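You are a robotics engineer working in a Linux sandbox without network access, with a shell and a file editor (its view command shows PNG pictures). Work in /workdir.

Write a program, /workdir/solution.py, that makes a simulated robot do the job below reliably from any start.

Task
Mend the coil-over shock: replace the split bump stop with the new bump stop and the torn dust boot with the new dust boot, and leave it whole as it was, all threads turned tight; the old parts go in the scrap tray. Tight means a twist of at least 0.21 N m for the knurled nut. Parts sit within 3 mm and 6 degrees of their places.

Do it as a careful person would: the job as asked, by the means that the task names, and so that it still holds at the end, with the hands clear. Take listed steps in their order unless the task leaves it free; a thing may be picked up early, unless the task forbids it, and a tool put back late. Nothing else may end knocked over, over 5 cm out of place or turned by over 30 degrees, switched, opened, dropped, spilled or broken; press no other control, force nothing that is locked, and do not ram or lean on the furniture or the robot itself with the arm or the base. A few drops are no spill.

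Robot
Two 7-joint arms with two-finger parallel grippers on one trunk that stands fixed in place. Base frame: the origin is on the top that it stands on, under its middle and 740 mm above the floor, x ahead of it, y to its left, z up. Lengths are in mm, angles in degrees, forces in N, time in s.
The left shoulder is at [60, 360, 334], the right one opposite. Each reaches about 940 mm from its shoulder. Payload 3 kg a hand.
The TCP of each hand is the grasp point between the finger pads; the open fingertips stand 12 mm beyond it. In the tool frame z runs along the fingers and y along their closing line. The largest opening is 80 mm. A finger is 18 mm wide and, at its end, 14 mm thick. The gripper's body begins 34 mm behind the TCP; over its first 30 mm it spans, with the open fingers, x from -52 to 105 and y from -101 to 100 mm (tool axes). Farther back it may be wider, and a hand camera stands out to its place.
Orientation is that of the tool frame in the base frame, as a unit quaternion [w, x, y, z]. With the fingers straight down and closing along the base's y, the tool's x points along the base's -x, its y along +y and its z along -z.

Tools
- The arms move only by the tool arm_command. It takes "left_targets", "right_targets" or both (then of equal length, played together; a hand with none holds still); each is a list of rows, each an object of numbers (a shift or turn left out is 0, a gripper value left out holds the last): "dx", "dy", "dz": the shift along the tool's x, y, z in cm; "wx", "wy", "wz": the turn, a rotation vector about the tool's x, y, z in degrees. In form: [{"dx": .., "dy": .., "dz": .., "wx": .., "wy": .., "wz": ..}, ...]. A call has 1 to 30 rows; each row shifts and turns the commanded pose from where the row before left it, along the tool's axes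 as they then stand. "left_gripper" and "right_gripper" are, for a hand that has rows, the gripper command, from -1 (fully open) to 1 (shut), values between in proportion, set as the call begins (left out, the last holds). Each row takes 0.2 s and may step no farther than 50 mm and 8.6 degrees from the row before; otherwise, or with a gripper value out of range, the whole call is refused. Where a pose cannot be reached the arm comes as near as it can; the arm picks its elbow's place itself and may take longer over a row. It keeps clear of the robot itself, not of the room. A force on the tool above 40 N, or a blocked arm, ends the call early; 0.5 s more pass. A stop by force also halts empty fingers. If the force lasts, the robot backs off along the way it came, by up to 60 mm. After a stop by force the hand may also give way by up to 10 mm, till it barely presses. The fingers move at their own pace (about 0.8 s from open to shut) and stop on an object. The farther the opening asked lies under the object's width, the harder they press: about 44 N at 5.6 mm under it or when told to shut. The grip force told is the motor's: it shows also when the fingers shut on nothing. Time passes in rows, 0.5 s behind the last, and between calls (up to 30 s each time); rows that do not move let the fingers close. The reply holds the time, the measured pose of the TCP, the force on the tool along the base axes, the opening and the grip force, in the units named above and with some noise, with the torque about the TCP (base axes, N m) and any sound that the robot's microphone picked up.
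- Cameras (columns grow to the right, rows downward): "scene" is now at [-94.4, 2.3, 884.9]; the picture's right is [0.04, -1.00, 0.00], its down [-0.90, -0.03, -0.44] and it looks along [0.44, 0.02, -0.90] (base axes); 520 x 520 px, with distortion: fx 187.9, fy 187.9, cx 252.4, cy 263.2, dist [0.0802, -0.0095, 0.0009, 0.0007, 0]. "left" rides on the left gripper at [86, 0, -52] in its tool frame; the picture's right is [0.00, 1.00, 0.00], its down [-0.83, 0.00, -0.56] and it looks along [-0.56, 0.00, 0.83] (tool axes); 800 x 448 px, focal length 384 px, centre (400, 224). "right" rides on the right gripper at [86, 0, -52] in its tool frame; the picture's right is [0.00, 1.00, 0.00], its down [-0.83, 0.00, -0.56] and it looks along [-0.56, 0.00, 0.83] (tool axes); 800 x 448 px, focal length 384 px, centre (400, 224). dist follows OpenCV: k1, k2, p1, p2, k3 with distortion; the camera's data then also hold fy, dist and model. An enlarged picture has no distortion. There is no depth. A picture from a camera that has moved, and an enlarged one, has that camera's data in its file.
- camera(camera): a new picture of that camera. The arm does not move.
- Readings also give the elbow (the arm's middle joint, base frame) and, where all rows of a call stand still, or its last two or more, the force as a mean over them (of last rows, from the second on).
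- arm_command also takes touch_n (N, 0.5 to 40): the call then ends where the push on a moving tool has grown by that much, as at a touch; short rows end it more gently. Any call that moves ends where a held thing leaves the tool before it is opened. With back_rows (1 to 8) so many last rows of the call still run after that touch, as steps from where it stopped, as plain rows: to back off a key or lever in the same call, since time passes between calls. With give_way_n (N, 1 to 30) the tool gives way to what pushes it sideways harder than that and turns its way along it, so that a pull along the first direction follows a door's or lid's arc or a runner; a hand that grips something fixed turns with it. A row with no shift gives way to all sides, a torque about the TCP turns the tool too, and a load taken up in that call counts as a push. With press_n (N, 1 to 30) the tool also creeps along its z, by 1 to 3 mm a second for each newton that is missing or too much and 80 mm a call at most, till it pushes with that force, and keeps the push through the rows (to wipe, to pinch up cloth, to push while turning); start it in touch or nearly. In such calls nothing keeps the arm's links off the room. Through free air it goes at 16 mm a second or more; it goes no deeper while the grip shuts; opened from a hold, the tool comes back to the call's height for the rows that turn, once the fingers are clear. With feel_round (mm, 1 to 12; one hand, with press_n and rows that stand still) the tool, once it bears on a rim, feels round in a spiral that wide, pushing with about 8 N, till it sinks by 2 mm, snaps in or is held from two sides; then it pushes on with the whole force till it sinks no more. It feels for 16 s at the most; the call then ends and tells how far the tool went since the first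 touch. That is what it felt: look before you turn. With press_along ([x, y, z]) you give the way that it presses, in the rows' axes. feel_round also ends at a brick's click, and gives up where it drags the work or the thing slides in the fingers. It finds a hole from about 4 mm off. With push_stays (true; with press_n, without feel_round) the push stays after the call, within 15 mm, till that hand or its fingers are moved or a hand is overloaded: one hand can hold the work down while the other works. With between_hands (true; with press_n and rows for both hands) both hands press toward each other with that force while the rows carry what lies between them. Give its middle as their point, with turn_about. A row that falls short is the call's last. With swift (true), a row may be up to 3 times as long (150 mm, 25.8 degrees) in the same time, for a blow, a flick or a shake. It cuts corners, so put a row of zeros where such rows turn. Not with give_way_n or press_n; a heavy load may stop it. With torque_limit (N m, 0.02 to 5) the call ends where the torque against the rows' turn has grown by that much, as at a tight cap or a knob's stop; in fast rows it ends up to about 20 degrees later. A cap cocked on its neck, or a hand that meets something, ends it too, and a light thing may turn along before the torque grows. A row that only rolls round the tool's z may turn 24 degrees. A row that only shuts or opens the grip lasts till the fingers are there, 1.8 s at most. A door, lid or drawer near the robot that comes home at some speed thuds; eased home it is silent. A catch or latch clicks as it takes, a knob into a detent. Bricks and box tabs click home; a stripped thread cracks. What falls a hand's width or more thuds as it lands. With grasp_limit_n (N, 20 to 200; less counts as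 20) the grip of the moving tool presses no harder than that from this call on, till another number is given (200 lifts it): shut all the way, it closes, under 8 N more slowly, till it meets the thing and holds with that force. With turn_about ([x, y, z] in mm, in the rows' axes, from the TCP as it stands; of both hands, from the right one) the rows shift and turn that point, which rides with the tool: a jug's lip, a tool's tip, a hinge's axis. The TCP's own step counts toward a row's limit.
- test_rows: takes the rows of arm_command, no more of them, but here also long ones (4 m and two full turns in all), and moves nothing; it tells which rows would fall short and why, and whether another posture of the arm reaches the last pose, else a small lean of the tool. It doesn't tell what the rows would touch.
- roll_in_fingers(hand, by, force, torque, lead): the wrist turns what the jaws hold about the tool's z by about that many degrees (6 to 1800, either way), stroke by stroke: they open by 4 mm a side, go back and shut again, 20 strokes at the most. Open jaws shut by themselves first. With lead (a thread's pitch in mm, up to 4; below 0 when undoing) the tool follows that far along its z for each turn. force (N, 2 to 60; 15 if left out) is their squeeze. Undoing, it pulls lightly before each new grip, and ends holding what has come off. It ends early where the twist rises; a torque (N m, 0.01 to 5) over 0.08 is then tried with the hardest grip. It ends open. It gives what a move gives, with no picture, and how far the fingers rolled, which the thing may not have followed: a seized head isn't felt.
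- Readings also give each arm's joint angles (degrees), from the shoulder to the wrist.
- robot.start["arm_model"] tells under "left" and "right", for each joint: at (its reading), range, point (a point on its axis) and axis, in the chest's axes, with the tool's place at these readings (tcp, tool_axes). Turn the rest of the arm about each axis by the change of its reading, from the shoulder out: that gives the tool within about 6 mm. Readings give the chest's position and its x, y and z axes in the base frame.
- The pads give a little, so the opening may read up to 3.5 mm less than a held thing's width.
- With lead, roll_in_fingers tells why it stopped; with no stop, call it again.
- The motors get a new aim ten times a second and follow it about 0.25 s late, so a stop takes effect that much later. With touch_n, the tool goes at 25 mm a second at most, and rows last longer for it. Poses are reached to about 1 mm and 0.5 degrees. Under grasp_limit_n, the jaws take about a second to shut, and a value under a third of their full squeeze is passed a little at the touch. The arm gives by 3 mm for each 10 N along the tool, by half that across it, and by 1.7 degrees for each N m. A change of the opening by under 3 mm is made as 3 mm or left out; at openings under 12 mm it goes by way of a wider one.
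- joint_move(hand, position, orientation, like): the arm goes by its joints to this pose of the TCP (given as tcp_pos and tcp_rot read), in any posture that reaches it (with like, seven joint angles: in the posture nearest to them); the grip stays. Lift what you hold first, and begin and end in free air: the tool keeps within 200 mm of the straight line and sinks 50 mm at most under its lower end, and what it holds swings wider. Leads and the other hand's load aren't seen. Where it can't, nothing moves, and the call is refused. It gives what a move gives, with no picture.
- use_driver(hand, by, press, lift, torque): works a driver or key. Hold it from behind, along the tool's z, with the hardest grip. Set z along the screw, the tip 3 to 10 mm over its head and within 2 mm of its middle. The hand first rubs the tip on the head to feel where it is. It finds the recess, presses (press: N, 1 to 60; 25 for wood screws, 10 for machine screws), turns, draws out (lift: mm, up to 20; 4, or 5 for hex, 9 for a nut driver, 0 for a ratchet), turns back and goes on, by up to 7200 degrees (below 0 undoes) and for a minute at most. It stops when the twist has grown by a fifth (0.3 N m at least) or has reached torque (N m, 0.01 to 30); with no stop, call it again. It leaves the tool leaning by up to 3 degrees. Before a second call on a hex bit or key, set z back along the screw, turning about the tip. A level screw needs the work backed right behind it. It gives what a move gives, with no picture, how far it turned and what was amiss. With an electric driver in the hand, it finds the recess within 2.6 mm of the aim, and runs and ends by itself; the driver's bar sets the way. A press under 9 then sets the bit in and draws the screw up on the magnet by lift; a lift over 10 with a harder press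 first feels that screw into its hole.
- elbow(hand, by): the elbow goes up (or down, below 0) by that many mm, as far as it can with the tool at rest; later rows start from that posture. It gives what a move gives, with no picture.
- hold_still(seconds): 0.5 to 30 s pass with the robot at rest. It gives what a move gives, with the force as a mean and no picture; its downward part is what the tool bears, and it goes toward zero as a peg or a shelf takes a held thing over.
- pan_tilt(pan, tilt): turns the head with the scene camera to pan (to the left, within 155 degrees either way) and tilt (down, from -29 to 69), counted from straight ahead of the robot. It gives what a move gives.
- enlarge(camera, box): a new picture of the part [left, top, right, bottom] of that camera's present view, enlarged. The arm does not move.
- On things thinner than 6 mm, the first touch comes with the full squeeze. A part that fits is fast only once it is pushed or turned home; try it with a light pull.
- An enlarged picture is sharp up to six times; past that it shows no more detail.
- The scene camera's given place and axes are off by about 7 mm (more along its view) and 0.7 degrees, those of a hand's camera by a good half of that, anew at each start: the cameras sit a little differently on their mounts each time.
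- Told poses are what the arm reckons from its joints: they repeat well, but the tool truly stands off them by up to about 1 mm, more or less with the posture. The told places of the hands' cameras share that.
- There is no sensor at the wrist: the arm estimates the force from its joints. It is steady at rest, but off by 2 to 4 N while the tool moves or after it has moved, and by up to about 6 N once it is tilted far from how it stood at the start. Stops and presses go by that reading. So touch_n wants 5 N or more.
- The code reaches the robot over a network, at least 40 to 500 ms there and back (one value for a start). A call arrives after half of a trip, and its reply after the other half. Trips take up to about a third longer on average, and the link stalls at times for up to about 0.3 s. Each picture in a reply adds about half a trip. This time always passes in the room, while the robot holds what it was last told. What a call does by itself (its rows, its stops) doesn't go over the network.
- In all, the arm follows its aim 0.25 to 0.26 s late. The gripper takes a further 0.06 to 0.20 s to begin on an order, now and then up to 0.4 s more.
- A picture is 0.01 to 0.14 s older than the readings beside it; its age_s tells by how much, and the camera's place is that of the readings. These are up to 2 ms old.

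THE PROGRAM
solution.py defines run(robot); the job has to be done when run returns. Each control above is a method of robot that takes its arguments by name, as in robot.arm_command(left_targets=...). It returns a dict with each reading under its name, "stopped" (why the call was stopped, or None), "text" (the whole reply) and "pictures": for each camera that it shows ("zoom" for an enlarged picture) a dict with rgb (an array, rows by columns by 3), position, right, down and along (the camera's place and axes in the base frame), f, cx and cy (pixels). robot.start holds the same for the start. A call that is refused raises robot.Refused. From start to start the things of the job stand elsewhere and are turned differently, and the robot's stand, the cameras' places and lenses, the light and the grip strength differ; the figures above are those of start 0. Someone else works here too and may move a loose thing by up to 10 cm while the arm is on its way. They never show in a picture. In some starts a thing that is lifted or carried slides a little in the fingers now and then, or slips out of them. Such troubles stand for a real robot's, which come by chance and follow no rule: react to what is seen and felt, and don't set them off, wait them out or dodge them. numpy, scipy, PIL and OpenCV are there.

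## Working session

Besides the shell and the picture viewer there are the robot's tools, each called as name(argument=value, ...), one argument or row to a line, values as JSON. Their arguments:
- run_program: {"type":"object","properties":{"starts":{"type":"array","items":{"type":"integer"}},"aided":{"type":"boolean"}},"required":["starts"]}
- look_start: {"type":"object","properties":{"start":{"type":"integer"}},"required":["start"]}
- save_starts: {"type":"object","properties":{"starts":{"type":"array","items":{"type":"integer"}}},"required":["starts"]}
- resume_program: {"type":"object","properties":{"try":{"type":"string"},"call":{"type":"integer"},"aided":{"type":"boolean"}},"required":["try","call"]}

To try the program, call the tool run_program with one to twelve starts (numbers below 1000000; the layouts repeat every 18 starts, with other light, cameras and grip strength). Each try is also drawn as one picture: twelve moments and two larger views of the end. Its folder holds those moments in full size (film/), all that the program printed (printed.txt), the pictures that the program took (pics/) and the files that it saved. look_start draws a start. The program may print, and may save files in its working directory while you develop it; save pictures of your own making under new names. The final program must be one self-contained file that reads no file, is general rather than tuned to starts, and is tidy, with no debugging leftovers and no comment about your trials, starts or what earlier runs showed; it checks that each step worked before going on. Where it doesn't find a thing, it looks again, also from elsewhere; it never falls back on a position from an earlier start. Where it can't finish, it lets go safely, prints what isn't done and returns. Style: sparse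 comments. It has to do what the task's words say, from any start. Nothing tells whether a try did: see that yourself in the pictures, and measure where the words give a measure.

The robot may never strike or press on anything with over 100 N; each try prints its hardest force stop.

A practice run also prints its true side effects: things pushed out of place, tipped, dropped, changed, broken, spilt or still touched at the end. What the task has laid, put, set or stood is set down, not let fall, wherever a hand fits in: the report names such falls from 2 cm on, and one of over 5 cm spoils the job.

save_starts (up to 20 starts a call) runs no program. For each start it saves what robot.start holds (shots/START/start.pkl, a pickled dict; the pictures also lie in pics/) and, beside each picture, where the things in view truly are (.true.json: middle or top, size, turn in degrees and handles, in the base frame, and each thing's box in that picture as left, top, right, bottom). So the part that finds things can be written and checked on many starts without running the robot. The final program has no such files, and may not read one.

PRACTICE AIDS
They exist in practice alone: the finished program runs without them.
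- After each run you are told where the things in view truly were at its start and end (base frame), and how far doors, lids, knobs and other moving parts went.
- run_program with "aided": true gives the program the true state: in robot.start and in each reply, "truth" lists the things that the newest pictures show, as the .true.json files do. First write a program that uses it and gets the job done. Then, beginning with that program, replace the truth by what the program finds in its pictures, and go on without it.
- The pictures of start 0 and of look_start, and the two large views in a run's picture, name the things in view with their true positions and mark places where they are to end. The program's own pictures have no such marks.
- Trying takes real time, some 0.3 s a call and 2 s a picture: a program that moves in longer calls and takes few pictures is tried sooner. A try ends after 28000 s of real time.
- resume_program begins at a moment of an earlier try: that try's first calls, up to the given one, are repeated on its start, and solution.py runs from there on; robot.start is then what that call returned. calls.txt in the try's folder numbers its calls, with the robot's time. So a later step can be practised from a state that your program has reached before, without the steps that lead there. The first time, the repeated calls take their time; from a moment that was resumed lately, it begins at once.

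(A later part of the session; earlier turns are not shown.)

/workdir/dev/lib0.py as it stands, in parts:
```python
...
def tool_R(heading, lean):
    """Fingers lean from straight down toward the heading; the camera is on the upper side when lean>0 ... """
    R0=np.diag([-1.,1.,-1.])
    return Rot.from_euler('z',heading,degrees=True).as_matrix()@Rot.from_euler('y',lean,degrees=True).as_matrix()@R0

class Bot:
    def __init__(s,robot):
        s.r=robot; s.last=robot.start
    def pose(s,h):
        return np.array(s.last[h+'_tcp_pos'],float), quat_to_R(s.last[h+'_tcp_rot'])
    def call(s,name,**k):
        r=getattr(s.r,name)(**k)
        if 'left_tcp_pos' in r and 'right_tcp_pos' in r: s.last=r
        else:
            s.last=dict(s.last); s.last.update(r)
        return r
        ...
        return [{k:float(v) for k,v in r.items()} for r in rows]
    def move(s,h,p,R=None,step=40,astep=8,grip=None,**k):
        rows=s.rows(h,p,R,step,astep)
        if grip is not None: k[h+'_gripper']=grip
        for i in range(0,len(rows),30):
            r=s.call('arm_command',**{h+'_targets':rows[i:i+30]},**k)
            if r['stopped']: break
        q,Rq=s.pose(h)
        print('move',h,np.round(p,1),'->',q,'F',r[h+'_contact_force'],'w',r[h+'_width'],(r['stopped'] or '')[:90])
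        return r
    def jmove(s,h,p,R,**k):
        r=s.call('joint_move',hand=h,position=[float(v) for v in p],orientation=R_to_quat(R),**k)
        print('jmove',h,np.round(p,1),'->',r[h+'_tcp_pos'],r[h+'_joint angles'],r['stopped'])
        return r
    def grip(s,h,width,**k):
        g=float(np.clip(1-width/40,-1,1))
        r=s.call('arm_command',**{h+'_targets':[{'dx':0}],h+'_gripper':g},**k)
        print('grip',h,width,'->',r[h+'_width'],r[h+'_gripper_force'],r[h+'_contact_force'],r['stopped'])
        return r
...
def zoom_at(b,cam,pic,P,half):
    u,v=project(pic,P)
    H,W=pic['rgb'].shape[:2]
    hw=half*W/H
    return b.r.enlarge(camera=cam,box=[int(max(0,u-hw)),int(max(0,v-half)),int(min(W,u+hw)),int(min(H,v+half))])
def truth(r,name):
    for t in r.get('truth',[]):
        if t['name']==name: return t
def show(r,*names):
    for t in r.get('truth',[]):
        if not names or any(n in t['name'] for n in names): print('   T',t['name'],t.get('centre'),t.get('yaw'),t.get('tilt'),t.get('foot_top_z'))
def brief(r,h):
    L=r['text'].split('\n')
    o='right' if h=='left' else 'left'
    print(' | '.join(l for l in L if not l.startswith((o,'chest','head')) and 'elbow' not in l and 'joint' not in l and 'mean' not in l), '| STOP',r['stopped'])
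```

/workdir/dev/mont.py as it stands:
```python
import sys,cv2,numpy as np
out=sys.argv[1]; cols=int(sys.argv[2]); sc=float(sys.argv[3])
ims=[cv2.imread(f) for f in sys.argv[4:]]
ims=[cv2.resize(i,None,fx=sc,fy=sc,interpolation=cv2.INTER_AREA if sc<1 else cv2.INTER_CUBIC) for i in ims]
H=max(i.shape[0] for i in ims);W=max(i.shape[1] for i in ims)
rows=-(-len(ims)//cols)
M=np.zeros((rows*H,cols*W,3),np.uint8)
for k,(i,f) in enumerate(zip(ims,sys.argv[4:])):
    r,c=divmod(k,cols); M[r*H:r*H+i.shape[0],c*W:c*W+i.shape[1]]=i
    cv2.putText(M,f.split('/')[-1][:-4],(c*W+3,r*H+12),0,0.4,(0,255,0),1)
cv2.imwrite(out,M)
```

View /tmp/m.png

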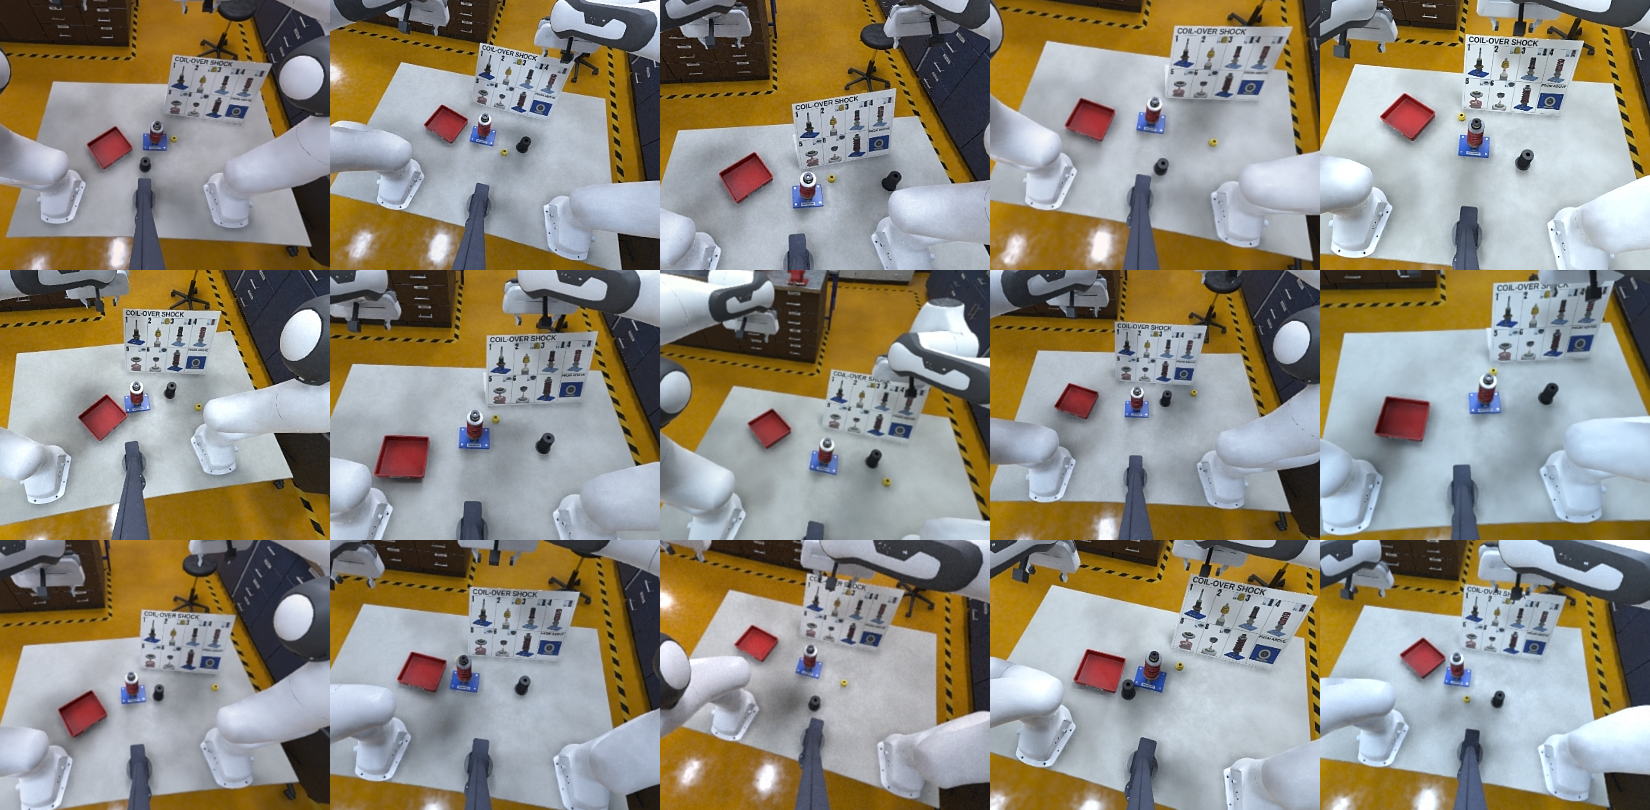

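```bash
cd /workdir; tail -5 runs/012_start0/calls.txt; python3 - <<'E'
s=open('dev/lib0.py').read()
a=s.index('    def move(s,h'); b=s.index('    def jmove')
s=s[:a]+'''    def move(s,h,p,R=None,step=40,astep=8,grip=None,still=0,quiet=False,**k):
        if h not in s.cmd: s.cmd[h]=s.pose(h)
        p=np.array(p,float); p0,R0=s.cmd[h]
        if R is None: R=R0
        rows=s.rows(h,p,R,step,astep,start=s.cmd[h])+[{'dx':0}]*still
        if grip is not None: k[h+'_gripper']=grip
        for i in range(0,len(rows),30):
            r=s.call('arm_command',**{h+'_targets':rows[i:i+30]},**k)
            if r['stopped']: break
        q,Rq=s.pose(h)
        if r['stopped'] and "row's line" in r['stopped']:
            u=(p-p0)/np.linalg.norm(p-p0); s.cmd[h]=(p0+u*((q-p0)@u),R)
        elif r['stopped'] or 'press_n' in k or 'give_way_n' in k: s.cmd[h]=(q,Rq)
        else: s.cmd[h]=(p+0.35*(q-p),Rot.from_rotvec(0.35*Rot.from_matrix(Rq@R.T).as_rotvec()).as_matrix()@R)
        if not quiet: print('move',h,np.round(p,1),'->',q,'F',r[h+'_contact_force'],'w',r[h+'_width'],(r['stopped'] or '')[:60])
        return r
'''+s[b:]
s=s.replace("s.r=robot; s.last=robot.start","s.r=robot; s.last=robot.start; s.cmd={}")
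s=s.replace("        print('jmove'","        s.cmd[h]=(np.array(p,float),R)\n        print('jmove'")
open('dev/lib0.py','w').write(s)
E
cat > dev/e1.py <<'E'
def run(robot):
    t0=time.time()
    b=Bot(robot)
    S=np.array([280,-50,0.]); Z=np.array([0,0,1.])
    h='left'
    R=tool_R(-90,42); z=R[:,2]
    b.jmove(h,S+Z*215,R,like=robot.start['left_joint angles'])
    for off,k in (([0,0.5,0],{}),([0,0,0],{}),([0,1.0,0],{}),([0.8,0.5,0],{}),([0,-0.5,0],{'give_way_n':2}),([1.2,0.5,0],{'give_way_n':2})):
        print('--',off,k)
        b.move(h,S+off+Z*185,R,step=10,touch_n=8,quiet=True)
        r=b.move(h,S+off+Z*160,R,step=3,touch_n=8,**k); show(r,'new bump')
        if r['stopped']:
            r=b.move(h,b.cmd[h][0],R,still=4,press_n=10,feel_round=2,press_along=[float(v) for v in R.T@-Z]); brief(r,h); show(r,'new bump')
        r=b.move(h,S+off+Z*190,R,step=10); show(r,'new bump')
    print('real',time.time()-t0,'sim',b.last['t'])
E
cat dev/lib0.py dev/e1.py > solution.py
```

```text
101 328.6 s arm_command
102 329.5 s arm_command
103 329.7 s camera
104 330.0 s enlarge
105 332.9 s arm_command
```

resume_program(
  try="012_start0",
  call=104,
  aided=true,
)

```text
start 0: the program ran to its end; ended at 410 s after 23 calls; force stops 0; side effects: w strut stop is still touched; picture: runs/014_start0/film.png
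truly, at the start (base frame, mm): new bump stop middle [294.0, -146.0, 13.0], turned 115.0 degrees; new dust boot middle [152.0, -3.0, 44.0], turned -106.0 degrees; coil spring middle [280.0, -50.0, 114.0], turned -90.0 degrees; spring top cap middle [280.0, -50.0, 169.0], turned -90.0 degrees; knurled nut middle [280.0, -50.0, 188.0], turned -90.0 degrees; torn dust boot middle [280.0, -50.0, 106.0], turned -90.0 degrees; w scrap top [242.0, 172.0, 4.0], turned -52.0 degrees; leaflet middle [517.0, -319.0, 133.0], turned -98.0 degrees
truly, at the end (base frame, mm): new bump stop middle [281.0, -51.0, 187.0], turned 105.0 degrees; new dust boot middle [152.0, -3.0, 44.0], turned -106.0 degrees; coil spring middle [439.0, 61.0, 49.0], turned -90.0 degrees; spring top cap middle [379.0, 31.0, 11.0], turned -89.0 degrees; knurled nut middle [379.0, 109.0, 8.0], turned -105.0 degrees; split bump stop middle [256.0, 155.0, 17.0], turned -69.0 degrees; torn dust boot middle [218.0, 205.0, 48.0], turned -70.0 degrees; w scrap top [242.0, 172.0, 4.0], turned -52.0 degrees; scrap tray middle [242.0, 172.0, 18.0], turned -52.0 degrees; leaflet middle [517.0, -319.0, 133.0], turned -98.0 degrees
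 one
   T new bump stop [280.0, -50.0, 125.0] 112.0 0 [112.0, 138.0]
move left [280.8 -49.5 190. ] -> [281.  -49.9 189.4] F [-2.2, -0.8, -2.4] w 31.1 
   T new bump stop [281.0, -50.0, 185.0] 113.0 0 [172.0, 199.0]
-- [0, -0.5, 0] {'give_way_n': 2}
move left [280.  -50.5 160. ] -> [279.9 -50.5 172.4] F [-2.4, -0.3, -0.7] w 31.1 stopped in row 7 (left hand): the force on the tool changed 
   T new bump stop [280.0, -51.0, 168.0] 112.0 3 [154.0, 182.0]
move left [280.  -50.4 172.4] -> [280.  -47.1 128.7] F [-2.3, -0.3, 0.0] w 30.9 stopped in row 5 (left hand): it sank and bears again, or is
t: 396.6 | left_tcp_pos: [280.0, -47.1, 128.7] | left_tcp_rot: [-0.252, 0.663, 0.659, 0.251] | left_contact_force: [-2.3, -0.3, 0.0] | left_moment: [0.03, -0.2, -0.31] | left_width: 30.9 | left_gripper_force: 20.0 | the left tool went since the first touch: [0.1, 2.7, -0.5] | stopped in row 5 (left hand): it sank and bears again, or is held from two sides; the commanded pose is now the measured one | STOP stopped in row 5 (left hand): it sank and bears again, or is held from two sides; the commanded pose is now the measured one
   T new bump stop [280.0, -50.0, 125.0] 105.0 0 [112.0, 138.0]
move left [280.  -50.5 190. ] -> [279.7 -49.7 189.8] F [-2.4, 3.4, -3.9] w 30.7 
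   T new bump stop [280.0, -52.0, 186.0] 105.0 0 [173.0, 199.0]
-- [1.2, 0.5, 0] {'give_way_n': 2}
move left [281.2 -49.5 160. ] -> [281.4 -49.3 172. ] F [-2.4, -0.1, 0.2] w 30.7 stopped in row 7 (left hand): the force on the tool changed 
   T new bump stop [281.0, -51.0, 168.0] 105.0 0 [155.0, 181.0]
move left [281.2 -49.5 172. ] -> [279.7 -47.5 128.6] F [-2.2, -0.4, 0.5] w 30.7 stopped in row 5 (left hand): it sank and bears again, or is
t: 408.2 | left_tcp_pos: [279.7, -47.5, 128.6] | left_tcp_rot: [-0.257, 0.659, 0.66, 0.253] | left_contact_force: [-2.2, -0.4, 0.5] | left_moment: [-0.02, -0.2, -0.29] | left_width: 30.7 | left_gripper_force: 18.6 | the left tool went since the first touch: [-1.4, 1.6, -43.3] | stopped in row 5 (left hand): it sank and bears again, or is held from two sides; the commanded pose is now the measured one | STOP stopped in row 5 (left hand): it sank and bears again, or is held from two sides; the commanded pose is now the measured one
   T new bump stop [280.0, -50.0, 125.0] 105.0 0 [112.0, 138.0]
move left [281.2 -49.5 190. ] -> [281.3 -49.3 190.5] F [-1.2, -0.3, -2.4] w 30.7 
   T new bump stop [281.0, -51.0, 187.0] 105.0 0 [174.0, 200.0]
real 137.06463479995728 sim 410.3
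```

```bash
cd /workdir; head -c 1800 runs/014_start0/printed.txt
```

```text
jmove left [280. -50. 215.] -> [280.1, -50.1, 215.6] [34.2, 22.3, 37.0, 111.1, -23.6, 93.6, -8.0] None
-- [0, 0.5, 0] {}
move left [280.  -49.5 160. ] -> [279.9 -49.9 172.9] F [-2.5, -0.9, -1.3] w 30.5 stopped in row 7 (left hand): the force on the tool changed 
   T new bump stop [280.0, -50.0, 167.0] 115.0 0 [154.0, 180.0]
move left [280.1 -49.4 172.9] -> [279.2 -49.4 130.7] F [-0.5, -1.4, -0.7] w 31.4 stopped in row 5 (left hand): it sank and bears again, or is
t: 344.6 | left_tcp_pos: [279.2, -49.4, 130.7] | left_tcp_rot: [-0.25, 0.662, 0.66, 0.253] | left_contact_force: [-0.5, -1.4, -0.7] | left_moment: [-0.06, -0.26, -0.23] | left_width: 31.4 | left_gripper_force: 22.7 | the left tool went since the first touch: [-0.7, 0.5, -0.3] | stopped in row 5 (left hand): it sank and bears again, or is held from two sides; the commanded pose is now the measured one | STOP stopped in row 5 (left hand): it sank and bears again, or is held from two sides; the commanded pose is now the measured one
   T new bump stop [279.0, -50.0, 125.0] 115.0 0 [112.0, 138.0]
move left [280.  -49.5 190. ] -> [279.6 -49.  190.8] F [-2.1, 0.4, -2.0] w 31.2 
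   T new bump stop [280.0, -50.0, 185.0] 115.0 0 [172.0, 198.0]
-- [0, 0, 0] {}
move left [280. -50. 160.] -> [280.6 -49.9 160.1] F [-2.4, 1.3, -0.4] w 31.2 
   T new bump stop [280.0, -50.0, 155.0] 115.0 0 [141.0, 168.0]
move left [280. -50. 190.] -> [280.4 -49.6 189.8] F [-2.2, -1.3, -1.6] w 31.2 
   T new bump stop [280.0, -50.0, 184.0] 115.0 0 [171.0, 197.0]
-- [0, 1.0, 0] {}
move left [280. -49. 160.] -> [279.3 -49.3 160. ] F [-1.5, -1.3, 0.5] w 31.2 
   T new bump stop [280.0, -50.0, 154.0] 115.0 0 [141.0, 168.0]
move left [280. -49. 190.] -> [280.4 -48.9 190.2] F [-1.9, -0.6, -2.5] w 31.2 
   T new bump stop [280.0, -49.0, 185.0] 115.0
```

```bash
cd /workdir; sed -n 104,110p runs/014_start0/calls.txt
cat > dev/e1.py <<'E'
def run(robot):
    t0=time.time()
    b=Bot(robot)
    S=np.array([280,-50,0.]); Z=np.array([0,0,1.])
    def look(h,P,half=60):
        pic=robot.camera(camera=h)['pictures'][h]
        if half: z=zoom_at(b,h,pic,P,half)
    def mv(*a,**k): return b.move(*a,quiet=True,**k)
    h='left'
    R=tool_R(-90,42); z=R[:,2]
    b.grip(h,60); r=b.move(h,S+Z*131-z*100,R); show(r,'new bump'); look(h,S+Z*140,80)
    mv(h,[330,-100,330],R,grip=-1)
    mv(h,[420,400,420],tool_R(0,0))
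    h='right'; N=np.array([152,-3,0.]); R=tool_R(75,42); z=R[:,2]
    mv(h,[300,-50,400],tool_R(40,20)); r=mv(h,N+Z*300-z*40,R); print(r['right_joint angles'])
    r=mv(h,N+Z*130,R); look(h,N+Z*80,80)
    r=b.move(h,N+Z*73,R,step=10,touch_n=8); print(r['right_joint angles'])
    if r['stopped']: return
    r=b.grip(h,0,grasp_limit_n=20); show(r,'new dust')
    r=mv(h,N+Z*280,R)
    mv(h,S+Z*280,R); r=b.move(h,S+Z*270,R); show(r,'new dust'); look(h,S+Z*270,100)
    r=b.move(h,S+Z*130,R,step=10,touch_n=8); show(r,'new dust')
    if r['right_tcp_pos'][2]>140: return
    b.grip(h,80); r=mv(h,S+Z*135-z*100,R); show(r,'new dust'); look(h,S+Z*140,80)
    mv(h,[300,0,400],tool_R(40,20)); mv(h,[450,-380,450],tool_R(0,0))
    print('real',time.time()-t0,'sim',b.last['t'])
    h='left'; R=tool_R(-30,0); C=np.array([439.4,60.6,0])
    mv(h,C+Z*300,R); mv(h,C+Z*150,R); look(h,C+Z*70,110)
    mv(h,C+Z*97,R,step=15); r=b.grip(h,0,grasp_limit_n=25); show(r,'coil')
    mv(h,C+Z*305,R); mv(h,S+Z*305,R);  r=b.move(h,S+Z*295,R); show(r,'coil'); look(h,S+Z*220,110)
    r=b.move(h,S+Z*158,R,step=10,touch_n=8); show(r,'coil','new dust')
    print('real',time.time()-t0,'sim',b.last['t'])
    if r['left_tcp_pos'][2]>166: return
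    b.grip(h,80); r=mv(h,S+Z*240,R); show(r,'coil','new dust')
    C=np.array([379.3,30.6,0])
    mv(h,C+Z*240,R); mv(h,C+Z*70,R); look(h,C+Z*10,80)
    mv(h,C+Z*18,R,step=15); r=b.grip(h,0,grasp_limit_n=25); show(r,'cap')
    mv(h,C+Z*235,R); mv(h,S+Z*235,R);  r=b.move(h,S+Z*215,R); show(r,'cap'); look(h,S+Z*200,110)
    r=b.move(h,S+Z*172,R,step=5,touch_n=8); show(r,'coil','cap')
    print('real',time.time()-t0,'sim',b.last['t'])
E
cat dev/lib0.py dev/e1.py > solution.py
```

```text
104 330.0 s enlarge
105 331.1 s joint_move
106 333.0 s arm_command
107 335.1 s arm_command
108 344.6 s arm_command
109 346.5 s arm_command
110 347.4 s arm_command
```

resume_program(
  try="014_start0",
  call=108,
  aided=true,
)

```text
start 0: the program ran to its end; ended at 379 s after 19 calls; force stops 0; side effects: w strut boot is still touched; picture: runs/015_start0/film.png
truly, at the start (base frame, mm): new bump stop middle [294.0, -146.0, 13.0], turned 115.0 degrees; new dust boot middle [152.0, -3.0, 44.0], turned -106.0 degrees; coil spring middle [280.0, -50.0, 114.0], turned -90.0 degrees; spring top cap middle [280.0, -50.0, 169.0], turned -90.0 degrees; knurled nut middle [280.0, -50.0, 188.0], turned -90.0 degrees; torn dust boot middle [280.0, -50.0, 106.0], turned -90.0 degrees; w scrap top [242.0, 172.0, 4.0], turned -52.0 degrees; leaflet middle [517.0, -319.0, 133.0], turned -98.0 degrees
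truly, at the end (base frame, mm): new bump stop middle [280.0, -50.0, 125.0], turned 114.0 degrees; new dust boot middle [280.0, -49.0, 173.0], turned -106.0 degrees; coil spring middle [439.0, 61.0, 49.0], turned -90.0 degrees; spring top cap middle [379.0, 31.0, 11.0], turned -89.0 degrees; knurled nut middle [379.0, 109.0, 8.0], turned -105.0 degrees; split bump stop middle [256.0, 155.0, 17.0], turned -69.0 degrees; torn dust boot middle [218.0, 205.0, 48.0], turned -70.0 degrees; w scrap top [242.0, 172.0, 4.0], turned -52.0 degrees; scrap tray middle [242.0, 172.0, 18.0], turned -52.0 degrees; leaflet middle [517.0, -319.0, 133.0], turned -98.0 degrees
grip left 60 -> 60.2 0.1 [-1.8, -0.7, -0.6] None
move left [ 280.  -116.9  205.3] -> [ 280.5 -116.7  205.4] F [-1.9, 0.6, -0.9] w 60.2 
   T new bump stop [279.0, -50.0, 125.0] 115.0 0 [112.0, 138.0]
[38.7, 1.6, 37.1, 116.6, -0.5, 104.3, 1.1]
move right [152.  -3.  73.] -> [151.9  -3.6  73. ] F [-0.6, 1.7, -0.1] w 79.9 
[42.4, 26.8, 32.0, 130.8, -13.4, 69.7, 11.7]
grip right 0 -> 32.9 19.0 [1.3, 2.8, 6.0] None
   T new dust boot [152.0, -2.0, 44.0] -106.0 0 [0.0, 87.0]
move right [280. -50. 270.] -> [279.7 -49.7 270.1] F [1.0, 1.2, 0.0] w 32.8 
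   T new dust boot [279.0, -48.0, 240.0] -106.0 0 [196.0, 283.0]
move right [280. -50. 130.] -> [280.1 -49.9 202.6] F [1.9, 2.3, -0.1] w 32.8 stopped in row 9 (right hand): the force on the tool changed
   T new dust boot [280.0, -49.0, 173.0] -106.0 0 [130.0, 217.0]
```

```bash
cd /workdir; head -c 700 runs/015_start0/printed.txt; tail -1 runs/015_start0/calls.txt; ls runs/015_start0/pics | grep png | tr '\n' ' '
```

```text
grip left 60 -> 60.2 0.1 [-1.8, -0.7, -0.6] None
move left [ 280.  -116.9  205.3] -> [ 280.5 -116.7  205.4] F [-1.9, 0.6, -0.9] w 60.2 
   T new bump stop [279.0, -50.0, 125.0] 115.0 0 [112.0, 138.0]
[38.7, 1.6, 37.1, 116.6, -0.5, 104.3, 1.1]
move right [152.  -3.  73.] -> [151.9  -3.6  73. ] F [-0.6, 1.7, -0.1] w 79.9 
[42.4, 26.8, 32.0, 130.8, -13.4, 69.7, 11.7]
grip right 0 -> 32.9 19.0 [1.3, 2.8, 6.0] None
   T new dust boot [152.0, -2.0, 44.0] -106.0 0 [0.0, 87.0]
move right [280. -50. 270.] -> [279.7 -49.7 270.1] F [1.0, 1.2, 0.0] w 32.8 
   T new dust boot [279.0, -48.0, 240.0] -106.0 0 [196.0, 283.0]
move right [280. -50. 130.] -> [280.1 -49.9 202.6] F [1.9, 2.3, -0.1] w 32.8 stopped127 378.5 s arm_command
133_left.png 134_zoom.png 140_right.png 141_zoom.png 148_right.png 149_zoom.png 
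```

```bash
cd /workdir; python3 dev/mont.py /tmp/m.png 2 0.8 runs/015_start0/pics/{134_zoom,141_zoom,148_right,149_zoom}.png; python3 - <<'E'
import cv2,numpy as np
m=cv2.imread('/tmp/m.png'); cv2.imwrite('/tmp/m.png',(255*(m/255.)**0.65).astype(np.uint8))
E
```

```text
(no output)
```

View /tmp/m.png

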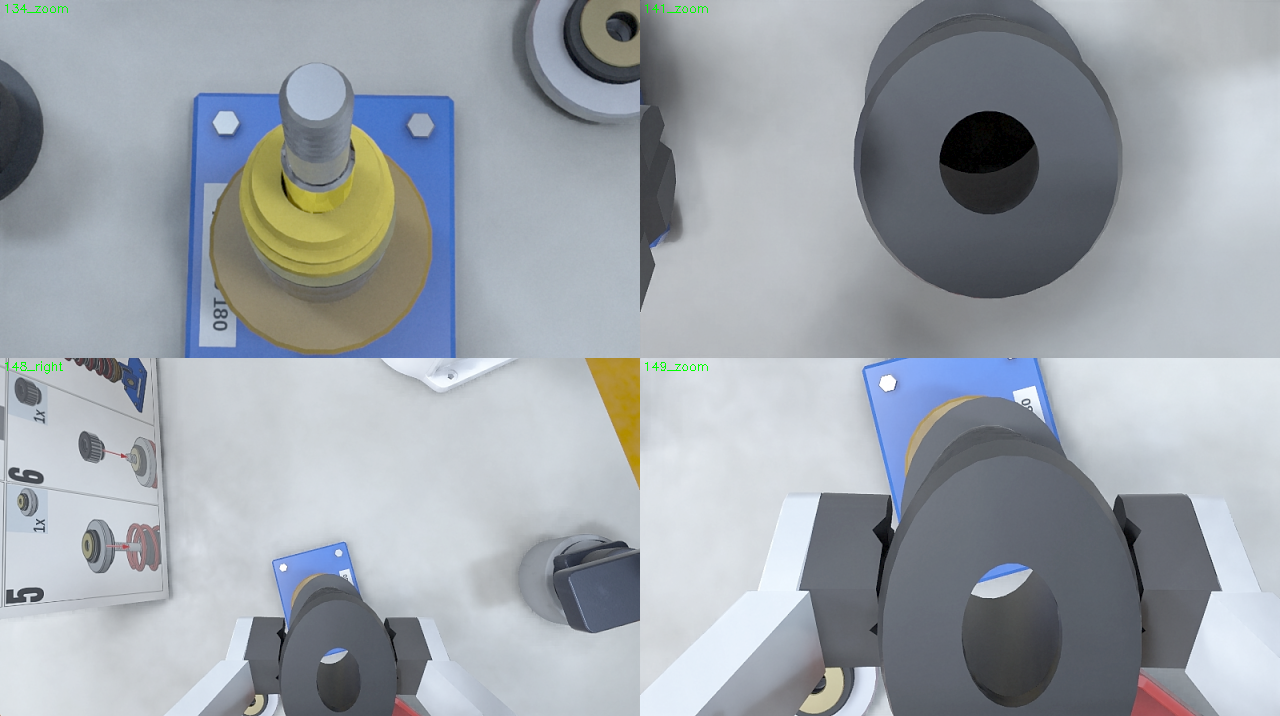

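```bash
cd /workdir; sed -n 117,123p runs/015_start0/calls.txt
cat > dev/e1.py <<'E'
def run(robot):
    t0=time.time()
    b=Bot(robot)
    S=np.array([280,-50,0.]); Z=np.array([0,0,1.])
    def look(h,P,half=60):
        pic=robot.camera(camera=h)['pictures'][h]
        if half: z=zoom_at(b,h,pic,P,half)
    def mv(*a,**k): return b.move(*a,quiet=True,**k)
    h='right'; N=np.array([152,-3,0.]); R=tool_R(75,42); z=R[:,2]
    b.jmove(h,N+Z*73,R,like=robot.start['right_joint angles'])
    for w in (43,42,40,38,41):
        b.grip(h,55); r=b.grip(h,w); 
        r=b.move(h,N+Z*83,R); show(r,'new dust'); print('  force',r['right_gripper_force'])
        if w in (40,41): look(h,N+Z*83,100)
        if w!=41: mv(h,N+Z*73,R)
    r=mv(h,N+Z*280,R)
    mv(h,S+Z*280,R); r=b.move(h,S+Z*270,R); show(r,'new dust'); look(h,S+Z*270,100)
    for zz in (215,190,170,150,133):
        r=b.move(h,S+Z*zz,R,step=10,touch_n=8); show(r,'new dust'); print('  force',r['right_gripper_force'])
        if r['stopped']: break
    look(h,S+Z*140,100)
    print('real',time.time()-t0,'sim',b.last['t'])
E
cat dev/lib0.py dev/e1.py > solution.py
```

```text
117 361.8 s arm_command
118 361.9 s camera
119 362.2 s enlarge
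120 365.3 s arm_command
121 369.0 s arm_command
122 371.7 s arm_command
123 373.2 s arm_command
```

resume_program(
  try="015_start0",
  call=120,
  aided=true,
)

```text
start 0: the program ran to its end; ended at 400 s after 34 calls; force stops 0; side effects: w strut boot is still touched; picture: runs/016_start0/film.png
truly, at the start (base frame, mm): new bump stop middle [294.0, -146.0, 13.0], turned 115.0 degrees; new dust boot middle [152.0, -3.0, 44.0], turned -106.0 degrees; coil spring middle [280.0, -50.0, 114.0], turned -90.0 degrees; spring top cap middle [280.0, -50.0, 169.0], turned -90.0 degrees; knurled nut middle [280.0, -50.0, 188.0], turned -90.0 degrees; torn dust boot middle [280.0, -50.0, 106.0], turned -90.0 degrees; w scrap top [242.0, 172.0, 4.0], turned -52.0 degrees; leaflet middle [517.0, -319.0, 133.0], turned -98.0 degrees
truly, at the end (base frame, mm): new bump stop middle [280.0, -50.0, 125.0], turned 115.0 degrees; new dust boot middle [280.0, -49.0, 141.0], turned -108.0 degrees; coil spring middle [439.0, 61.0, 49.0], turned -90.0 degrees; spring top cap middle [379.0, 31.0, 11.0], turned -89.0 degrees; knurled nut middle [379.0, 109.0, 8.0], turned -105.0 degrees; split bump stop middle [256.0, 155.0, 17.0], turned -69.0 degrees; torn dust boot middle [218.0, 205.0, 48.0], turned -70.0 degrees; w scrap top [242.0, 172.0, 4.0], turned -52.0 degrees; scrap tray middle [242.0, 172.0, 18.0], turned -52.0 degrees; leaflet middle [517.0, -319.0, 133.0], turned -98.0 degrees
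jmove right [152.  -3.  73.] -> [151.9, -3.4, 73.1] [42.4, 26.7, 32.0, 130.9, -13.4, 69.6, 11.7] None
grip right 55 -> 55.0 0.1 [-0.7, 1.7, -0.2] None
grip right 43 -> 41.7 1.7 [-0.7, 1.9, -0.7] stopped in row 1 (right hand): the held thing left the tool; the commanded pose is now the measured one
move right [152.  -3.  83.] -> [151.9  -2.9  82.4] F [1.6, 2.4, -0.8] w 41.7 
   T new dust boot [152.0, -2.0, 53.0] -106.0 1 [9.0, 97.0]
  force 1.8
grip right 55 -> 54.7 0.1 [1.7, 1.9, 0.8] None
grip right 42 -> 42.1 1.4 [1.5, 2.2, 0.9] None
move right [152.  -3.  83.] -> [151.8  -3.   81.7] F [1.9, 1.1, -0.4] w 42.1 stopped in row 1 (right hand): the held thing left the tool;
   T new dust boot [151.0, -2.0, 52.0] -106.0 0 [9.0, 96.0]
  force 1.5
grip right 55 -> 55.2 0.1 [2.5, 2.4, 0.7] None
grip right 40 -> 33.5 14.8 [1.0, 1.0, 2.6] stopped in row 1 (right hand): the held thing left the tool; the commanded pose is now the measured one
move right [152.  -3.  83.] -> [152.2  -3.3  83.3] F [2.4, 2.6, -0.3] w 38.6 
   T new dust boot [152.0, -2.0, 53.0] -106.0 0 [9.0, 97.0]
  force 34.9
grip right 55 -> 54.7 0.0 [1.6, 0.7, 2.0] None
grip right 38 -> 36.4 3.0 [2.1, 0.3, 1.0] stopped in row 1 (right hand): the held thing left the tool; the commanded pose is now the measured one
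move right [152.  -3.  83.] -> [151.6  -2.   84.3] F [0.9, 1.6, 0.1] w 38.6 
   T new dust boot [151.0, -1.0, 45.0] -107.0 0 [2.0, 89.0]
  force 4.1
grip right 55 -> 54.7 0.1 [1.9, 1.8, -0.2] None
grip right 41 -> 41.2 2.4 [1.7, 1.6, 0.1] None
move right [152.  -3.  83.] -> [151.8  -3.6  82.1] F [1.5, 1.6, 0.0] w 41.2 
   T new dust boot [151.0, -3.0, 50.0] -108.0 0 [6.0, 94.0]
  force 2.5
move right [280. -50. 270.] -> [279.7 -50.1 269.8] F [1.6, 0.9, 0.4] w 41.2 
   T new dust boot [279.0, -50.0, 237.0] -108.0 1 [193.0, 281.0]
move right [280. -50. 215.] -> [280.  -49.9 215.2] F [2.5, 1.2, 0.2] w 41.2 
   T new dust boot [279.0, -50.0, 183.0] -108.0 1 [139.0, 227.0]
  force 2.2
move right [280. -50. 190.] -> [280.1 -50.  189.9] F [2.1, 1.5, 1.0] w 41.2 
   T new dust boot [279.0, -49.0, 158.0] -108.0 0 [114.0, 201.0]
  force 1.4
move right [280. -50. 170.] -> [280.  -49.9 174.1] F [2.5, 1.8, -0.7] w 41.2 stopped in row 2 (right hand): the held thing left the tool;
   T new dust boot [280.0, -49.0, 141.0] -108.0 0 [98.0, 185.0]
  force 2.5
real 50.37041258811951 sim 399.7
```

```bash
cd /workdir; head -c 1000 runs/016_start0/printed.txt; tail -3 runs/016_start0/calls.txt; ls runs/016_start0/pics | grep png | tr '\n' ' '
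```

```text
jmove right [152.  -3.  73.] -> [151.9, -3.4, 73.1] [42.4, 26.7, 32.0, 130.9, -13.4, 69.6, 11.7] None
grip right 55 -> 55.0 0.1 [-0.7, 1.7, -0.2] None
grip right 43 -> 41.7 1.7 [-0.7, 1.9, -0.7] stopped in row 1 (right hand): the held thing left the tool; the commanded pose is now the measured one
move right [152.  -3.  83.] -> [151.9  -2.9  82.4] F [1.6, 2.4, -0.8] w 41.7 
   T new dust boot [152.0, -2.0, 53.0] -106.0 1 [9.0, 97.0]
  force 1.8
grip right 55 -> 54.7 0.1 [1.7, 1.9, 0.8] None
grip right 42 -> 42.1 1.4 [1.5, 2.2, 0.9] None
move right [152.  -3.  83.] -> [151.8  -3.   81.7] F [1.9, 1.1, -0.4] w 42.1 stopped in row 1 (right hand): the held thing left the tool;
   T new dust boot [151.0, -2.0, 52.0] -106.0 0 [9.0, 96.0]
  force 1.5
grip right 55 -> 55.2 0.1 [2.5, 2.4, 0.7] None
grip right 40 -> 33.5 14.8 [1.0, 1.0, 2.6] stopped in row 1 (right hand): the held thing left the tool; the commanded pose is now the measured one
move right [152.  -3.  83.] -> [152.2  -3.3  83.3] F 152 399.7 s arm_command
153 399.9 s camera
154 400.2 s enlarge
157_right.png 158_zoom.png 168_right.png 169_zoom.png 173_right.png 174_zoom.png 178_right.png 179_zoom.png 
```

```bash
cd /workdir; cat > dev/gam.py <<'E'
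import cv2,numpy as np,sys
m=cv2.imread('/tmp/m.png'); cv2.imwrite('/tmp/m.png',(255*(m/255.)**float(sys.argv[1])).astype(np.uint8))
E
python3 dev/mont.py /tmp/m.png 2 0.7 runs/016_start0/pics/{158_zoom,169_zoom,174_zoom,179_zoom}.png; python3 dev/gam.py 0.65
```

```text
(no output)
```

View /tmp/m.png

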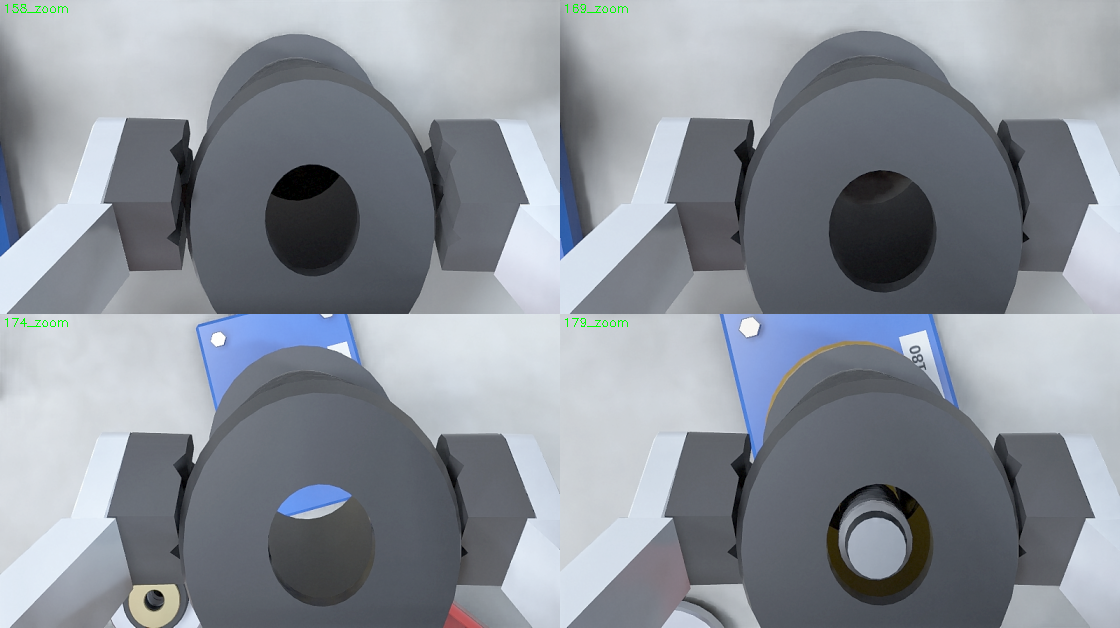

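```bash
cd /workdir; cat > dev/e1.py <<'E'
def run(robot):
    t0=time.time()
    b=Bot(robot)
    S=np.array([280,-50,0.]); Z=np.array([0,0,1.])
    def look(h,P,half=60):
        pic=robot.camera(camera=h)['pictures'][h]
        if half: z=zoom_at(b,h,pic,P,half)
    def mv(*a,**k): return b.move(*a,quiet=True,**k)
    h='right'; R=tool_R(75,42); z=R[:,2]
    for i in range(4):
        r=b.move(h,S+Z*134,R,step=10,touch_n=8); show(r,'new dust')
        if not r['stopped']: break
    if truth(r,'new dust boot')['centre'][2]>112: return
    b.grip(h,80); r=mv(h,S+Z*135-z*100,R); show(r,'new dust'); look(h,S+Z*140,80)
    mv(h,[300,0,400],tool_R(40,20)); mv(h,[450,-380,450],tool_R(0,0))
    h='left'; R=tool_R(-30,0); C=np.array([439.4,60.6,0])
    mv(h,C+Z*300,R); mv(h,C+Z*150,R); look(h,C+Z*70,110)
    mv(h,C+Z*97,R,step=15); r=b.grip(h,0,grasp_limit_n=25); show(r,'coil')
    mv(h,C+Z*305,R); mv(h,S+Z*305,R);  r=b.move(h,S+Z*295,R); show(r,'coil'); look(h,S+Z*220,110)
    r=b.move(h,S+Z*158,R,step=10,touch_n=8); show(r,'coil','new dust')
    if r['left_tcp_pos'][2]>166: return
    b.grip(h,80); r=mv(h,S+Z*240,R); show(r,'coil','new dust')
    C=np.array([379.3,30.6,0])
    mv(h,C+Z*240,R); mv(h,C+Z*70,R); look(h,C+Z*10,80)
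    mv(h,C+Z*18,R,step=15); r=b.grip(h,0,grasp_limit_n=25); show(r,'cap')
    mv(h,C+Z*235,R); mv(h,S+Z*235,R);  r=b.move(h,S+Z*215,R); show(r,'cap'); look(h,S+Z*200,110)
    r=b.move(h,S+Z*172,R,step=5,touch_n=8); show(r,'coil','cap')
    if r['left_tcp_pos'][2]>179: return
    b.grip(h,80); r=mv(h,S+Z*240,R); show(r,'coil','cap')
    C=np.array([379.,109,0])
    mv(h,C+Z*240,R,grip=-0.4); mv(h,C+Z*60,R); look(h,C+Z*10,60)
    mv(h,C+Z*13.5,R,step=15); r=b.grip(h,0,grasp_limit_n=25); show(r,'nut')
    mv(h,C+Z*235,R); mv(h,S+Z*235,R);  r=b.move(h,S+Z*212,R); show(r,'nut'); look(h,S+Z*200,110)
    r=b.move(h,S+Z*190,R,step=3,touch_n=5); show(r,'nut')
    print('real',time.time()-t0,'sim',b.last['t'])
E
cat dev/lib0.py dev/e1.py > solution.py
```

```text
(no output)
```

resume_program(
  try="016_start0",
  call=152,
  aided=true,
)

```text
start 0: the program ran to its end; ended at 468 s after 48 calls; force stops 0; side effects: w strut nut is still touched; picture: runs/017_start0/film.png
truly, at the start (base frame, mm): new bump stop middle [294.0, -146.0, 13.0], turned 115.0 degrees; new dust boot middle [152.0, -3.0, 44.0], turned -106.0 degrees; coil spring middle [280.0, -50.0, 114.0], turned -90.0 degrees; spring top cap middle [280.0, -50.0, 169.0], turned -90.0 degrees; knurled nut middle [280.0, -50.0, 188.0], turned -90.0 degrees; torn dust boot middle [280.0, -50.0, 106.0], turned -90.0 degrees; w scrap top [242.0, 172.0, 4.0], turned -52.0 degrees; leaflet middle [517.0, -319.0, 133.0], turned -98.0 degrees
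truly, at the end (base frame, mm): new dust boot middle [280.0, -50.0, 106.0], turned -110.0 degrees; coil spring middle [280.0, -50.0, 114.0], turned -90.0 degrees; spring top cap middle [280.0, -51.0, 169.0], turned -90.0 degrees; knurled nut middle [280.0, -50.0, 196.0], turned -105.0 degrees; split bump stop middle [256.0, 155.0, 17.0], turned -69.0 degrees; torn dust boot middle [218.0, 205.0, 48.0], turned -70.0 degrees; w scrap top [242.0, 172.0, 4.0], turned -52.0 degrees; scrap tray middle [242.0, 172.0, 18.0], turned -52.0 degrees; leaflet middle [517.0, -319.0, 133.0], turned -98.0 degrees
move right [280. -50. 134.] -> [280.8 -49.6 137.3] F [2.6, 1.3, 1.6] w 41.2 stopped in row 4 (right hand): the force on the tool changed
   T new dust boot [280.0, -50.0, 107.0] -110.0 0 [63.0, 150.0]
move right [280. -50. 134.] -> [280.6 -50.  135.6] F [3.4, 1.0, 4.7] w 41.3 
   T new dust boot [280.0, -50.0, 106.0] -110.0 0 [62.0, 149.0]
grip right 80 -> 79.9 0.1 [1.0, 1.6, 0.9] None
   T new dust boot [280.0, -50.0, 106.0] -110.0 0 [62.0, 149.0]
grip left 0 -> 58.2 22.5 [-0.7, -0.4, -0.4] None
   T coil spring [439.0, 61.0, 49.0] -90.0 0 [0.0, 98.0]
move left [280. -50. 295.] -> [279.8 -49.5 294.7] F [-2.2, 0.0, -2.2] w 58.2 
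   T coil spring [280.0, -50.0, 247.0] -90.0 0 [198.0, 296.0]
move left [280. -50. 158.] -> [280.7 -49.9 161.7] F [0.1, 0.1, -2.5] w 58.2 stopped in row 14 (left hand): the force on the tool changed
   T new dust boot [280.0, -50.0, 105.0] -110.0 0 [62.0, 149.0]
   T coil spring [281.0, -50.0, 114.0] -90.0 0 [65.0, 163.0]
grip left 80 -> 79.9 0.0 [-0.3, 0.1, -0.1] None
   T new dust boot [280.0, -50.0, 106.0] -110.0 0 [62.0, 149.0]
   T coil spring [281.0, -50.0, 114.0] -90.0 0 [65.0, 163.0]
grip left 0 -> 57.5 21.6 [-0.1, -0.5, -0.8] None
   T spring top cap [379.0, 31.0, 11.0] -89.0 0 [0.0, 21.0]
move left [280. -50. 215.] -> [280.1 -50.5 214.4] F [-0.1, 0.0, -0.4] w 57.5 
   T spring top cap [280.0, -50.0, 207.0] -89.0 0 [197.0, 218.0]
move left [280. -50. 172.] -> [280.4 -50.4 174.9] F [-1.0, -1.0, -0.3] w 57.5 stopped in row 9 (left hand): the force on the tool changed 
   T coil spring [281.0, -50.0, 114.0] -90.0 0 [65.0, 163.0]
   T spring top cap [280.0, -51.0, 168.0] -89.0 0 [158.0, 179.0]
grip left 80 -> 79.7 0.0 [-0.7, -0.5, -0.7] None
   T coil spring [280.0, -50.0, 114.0] -90.0 0 [65.0, 163.0]
   T spring top cap [280.0, -51.0, 169.0] -90.0 0 [158.0, 179.0]
grip left 0 -> 29.1 23.1 [-0.3, -0.1, 0.2] None
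   T knurled nut [379.0, 109.0, 8.0] -105.0 0 [0.0, 16.0]
move left [280. -50. 212.] -> [280.7 -49.6 212.1] F [-1.2, 0.0, -0.7] w 29.1 
   T knurled nut [281.0, -50.0, 203.0] -105.0 0 [195.0, 211.0]
move left [280. -50. 190.] -> [280.  -50.  205.8] F [-0.5, -0.7, 0.5] w 29.1 stopped in row 4 (left hand): the force on the tool changed 
   T knurled nut [280.0, -50.0, 196.0] -105.0 0 [188.0, 204.0]
real 84.86381769180298 sim 468.3
```

```bash
cd /workdir; head -c 700 runs/017_start0/printed.txt; tail -1 runs/017_start0/calls.txt; ls runs/017_start0/pics | grep png | tr '\n' ' '
```

```text
move right [280. -50. 134.] -> [280.8 -49.6 137.3] F [2.6, 1.3, 1.6] w 41.2 stopped in row 4 (right hand): the force on the tool changed
   T new dust boot [280.0, -50.0, 107.0] -110.0 0 [63.0, 150.0]
move right [280. -50. 134.] -> [280.6 -50.  135.6] F [3.4, 1.0, 4.7] w 41.3 
   T new dust boot [280.0, -50.0, 106.0] -110.0 0 [62.0, 149.0]
grip right 80 -> 79.9 0.1 [1.0, 1.6, 0.9] None
   T new dust boot [280.0, -50.0, 106.0] -110.0 0 [62.0, 149.0]
grip left 0 -> 58.2 22.5 [-0.7, -0.4, -0.4] None
   T coil spring [439.0, 61.0, 49.0] -90.0 0 [0.0, 98.0]
move left [280. -50. 295.] -> [279.8 -49.5 294.7] F [-2.2, 0.0, -2.2] w 58.2 
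   T coil spring [280.0, -50.0, 247.0] -90.0 0 [198.0, 296.0]
m200 468.3 s arm_command
184_right.png 185_zoom.png 190_left.png 191_zoom.png 198_left.png 199_zoom.png 205_left.png 206_zoom.png 212_left.png 213_zoom.png 220_left.png 221_zoom.png 227_left.png 228_zoom.png 
```

```bash
cd /workdir; cat > dev/e1.py <<'E'
def run(robot):
    t0=time.time()
    b=Bot(robot); h='left'
    key="left joints allow a turn about the tool's z of"
    def rep(tag,r):
        n=truth(r,'knurled nut')
        print(tag,r['t'],r['left_tcp_pos'],'F',r['left_contact_force'],'M',r['left_moment'],'w',r['left_width'],r['left_gripper_force'],'j7',r['left_joint angles'][6],n['centre'],n['yaw'],n['tilt'],(r['stopped'] or '')[:100])
    r=robot.arm_command(left_targets=[{'wz':-22.}]*4,press_n=4); rep('back',r)
    r=robot.arm_command(left_targets=[{'wz':24.}]*13,press_n=4,torque_limit=0.15); rep('first',r)
    for i in range(9):
        a=r[key][1]; n=int(np.ceil(abs(a+8)/24))
        r=robot.arm_command(left_targets=[{'dx':0}]*2+[{'wz':(a+8)/n}]*n,left_gripper=0.0); rep(' open',r)
        a=r[key][0]; n=int(np.ceil(abs(a-8)/24))
        r=robot.arm_command(left_targets=[{'dx':0}],left_gripper=1,grasp_limit_n=25); rep(' grip',r)
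        r=robot.arm_command(left_targets=[{'wz':(a-8)/n,'dz':0.15*(a-8)/n/360}]*n,torque_limit=0.12); rep('turn',r)
        if r['stopped']: break
    print('real',time.time()-t0)
E
cat dev/lib0.py dev/e1.py > solution.py
```

```text
(no output)
```

resume_program(
  try="017_start0",
  call=200,
  aided=true,
)

```text
start 0: the program ran to its end; ended at 482 s after 5 calls; force stops 0; side effects: w strut nut is still touched; picture: runs/018_start0/film.png
truly, at the start (base frame, mm): new bump stop middle [294.0, -146.0, 13.0], turned 115.0 degrees; new dust boot middle [152.0, -3.0, 44.0], turned -106.0 degrees; coil spring middle [280.0, -50.0, 114.0], turned -90.0 degrees; spring top cap middle [280.0, -50.0, 169.0], turned -90.0 degrees; knurled nut middle [280.0, -50.0, 188.0], turned -90.0 degrees; torn dust boot middle [280.0, -50.0, 106.0], turned -90.0 degrees; w scrap top [242.0, 172.0, 4.0], turned -52.0 degrees; leaflet middle [517.0, -319.0, 133.0], turned -98.0 degrees
truly, at the end (base frame, mm): coil spring middle [280.0, -50.0, 114.0], turned -90.0 degrees; spring top cap middle [280.0, -51.0, 169.0], turned -90.0 degrees; knurled nut middle [280.0, -50.0, 195.0], turned -116.0 degrees; split bump stop middle [256.0, 155.0, 17.0], turned -69.0 degrees; torn dust boot middle [218.0, 205.0, 48.0], turned -70.0 degrees; w scrap top [242.0, 172.0, 4.0], turned -52.0 degrees; scrap tray middle [242.0, 172.0, 18.0], turned -52.0 degrees; leaflet middle [517.0, -319.0, 133.0], turned -98.0 degrees
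back 470.4 [280.0, -49.4, 200.0] F [-0.7, 0.4, 1.9] M [0.01, -0.07, 0.06] w 29.4 23.9 j7 118.3 [280.0, -50.0, 196.0] -103.0 0 
first 474.9 [280.0, -49.6, 198.5] F [-3.1, -0.1, 3.6] M [0.05, 0.07, 0.0] w 29.1 22.4 j7 -193.9 [280.0, -50.0, 195.0] -57.0 0 
 open 479.2 [280.5, -50.0, 197.8] F [0.3, 0.6, -0.8] M [-0.18, 0.08, -0.1] w 40.0 0.1 j7 109.0 [280.0, -50.0, 195.0] -57.0 0 
 grip 480.7 [280.3, -49.7, 197.7] F [0.4, -0.6, -0.9] M [0.14, 0.07, -0.08] w 29.4 22.2 j7 108.4 [280.0, -50.0, 195.0] -57.0 0 
turn 482.3 [280.4, -50.2, 197.5] F [-0.7, -0.2, -1.4] M [-0.09, -0.09, 0.03] w 29.4 22.0 j7 49.6 [280.0, -50.0, 195.0] -116.0 0 stopped in row 3 (left hand): the torque grew by the amount asked; the commanded pose is now the mea
real 27.673218727111816
```

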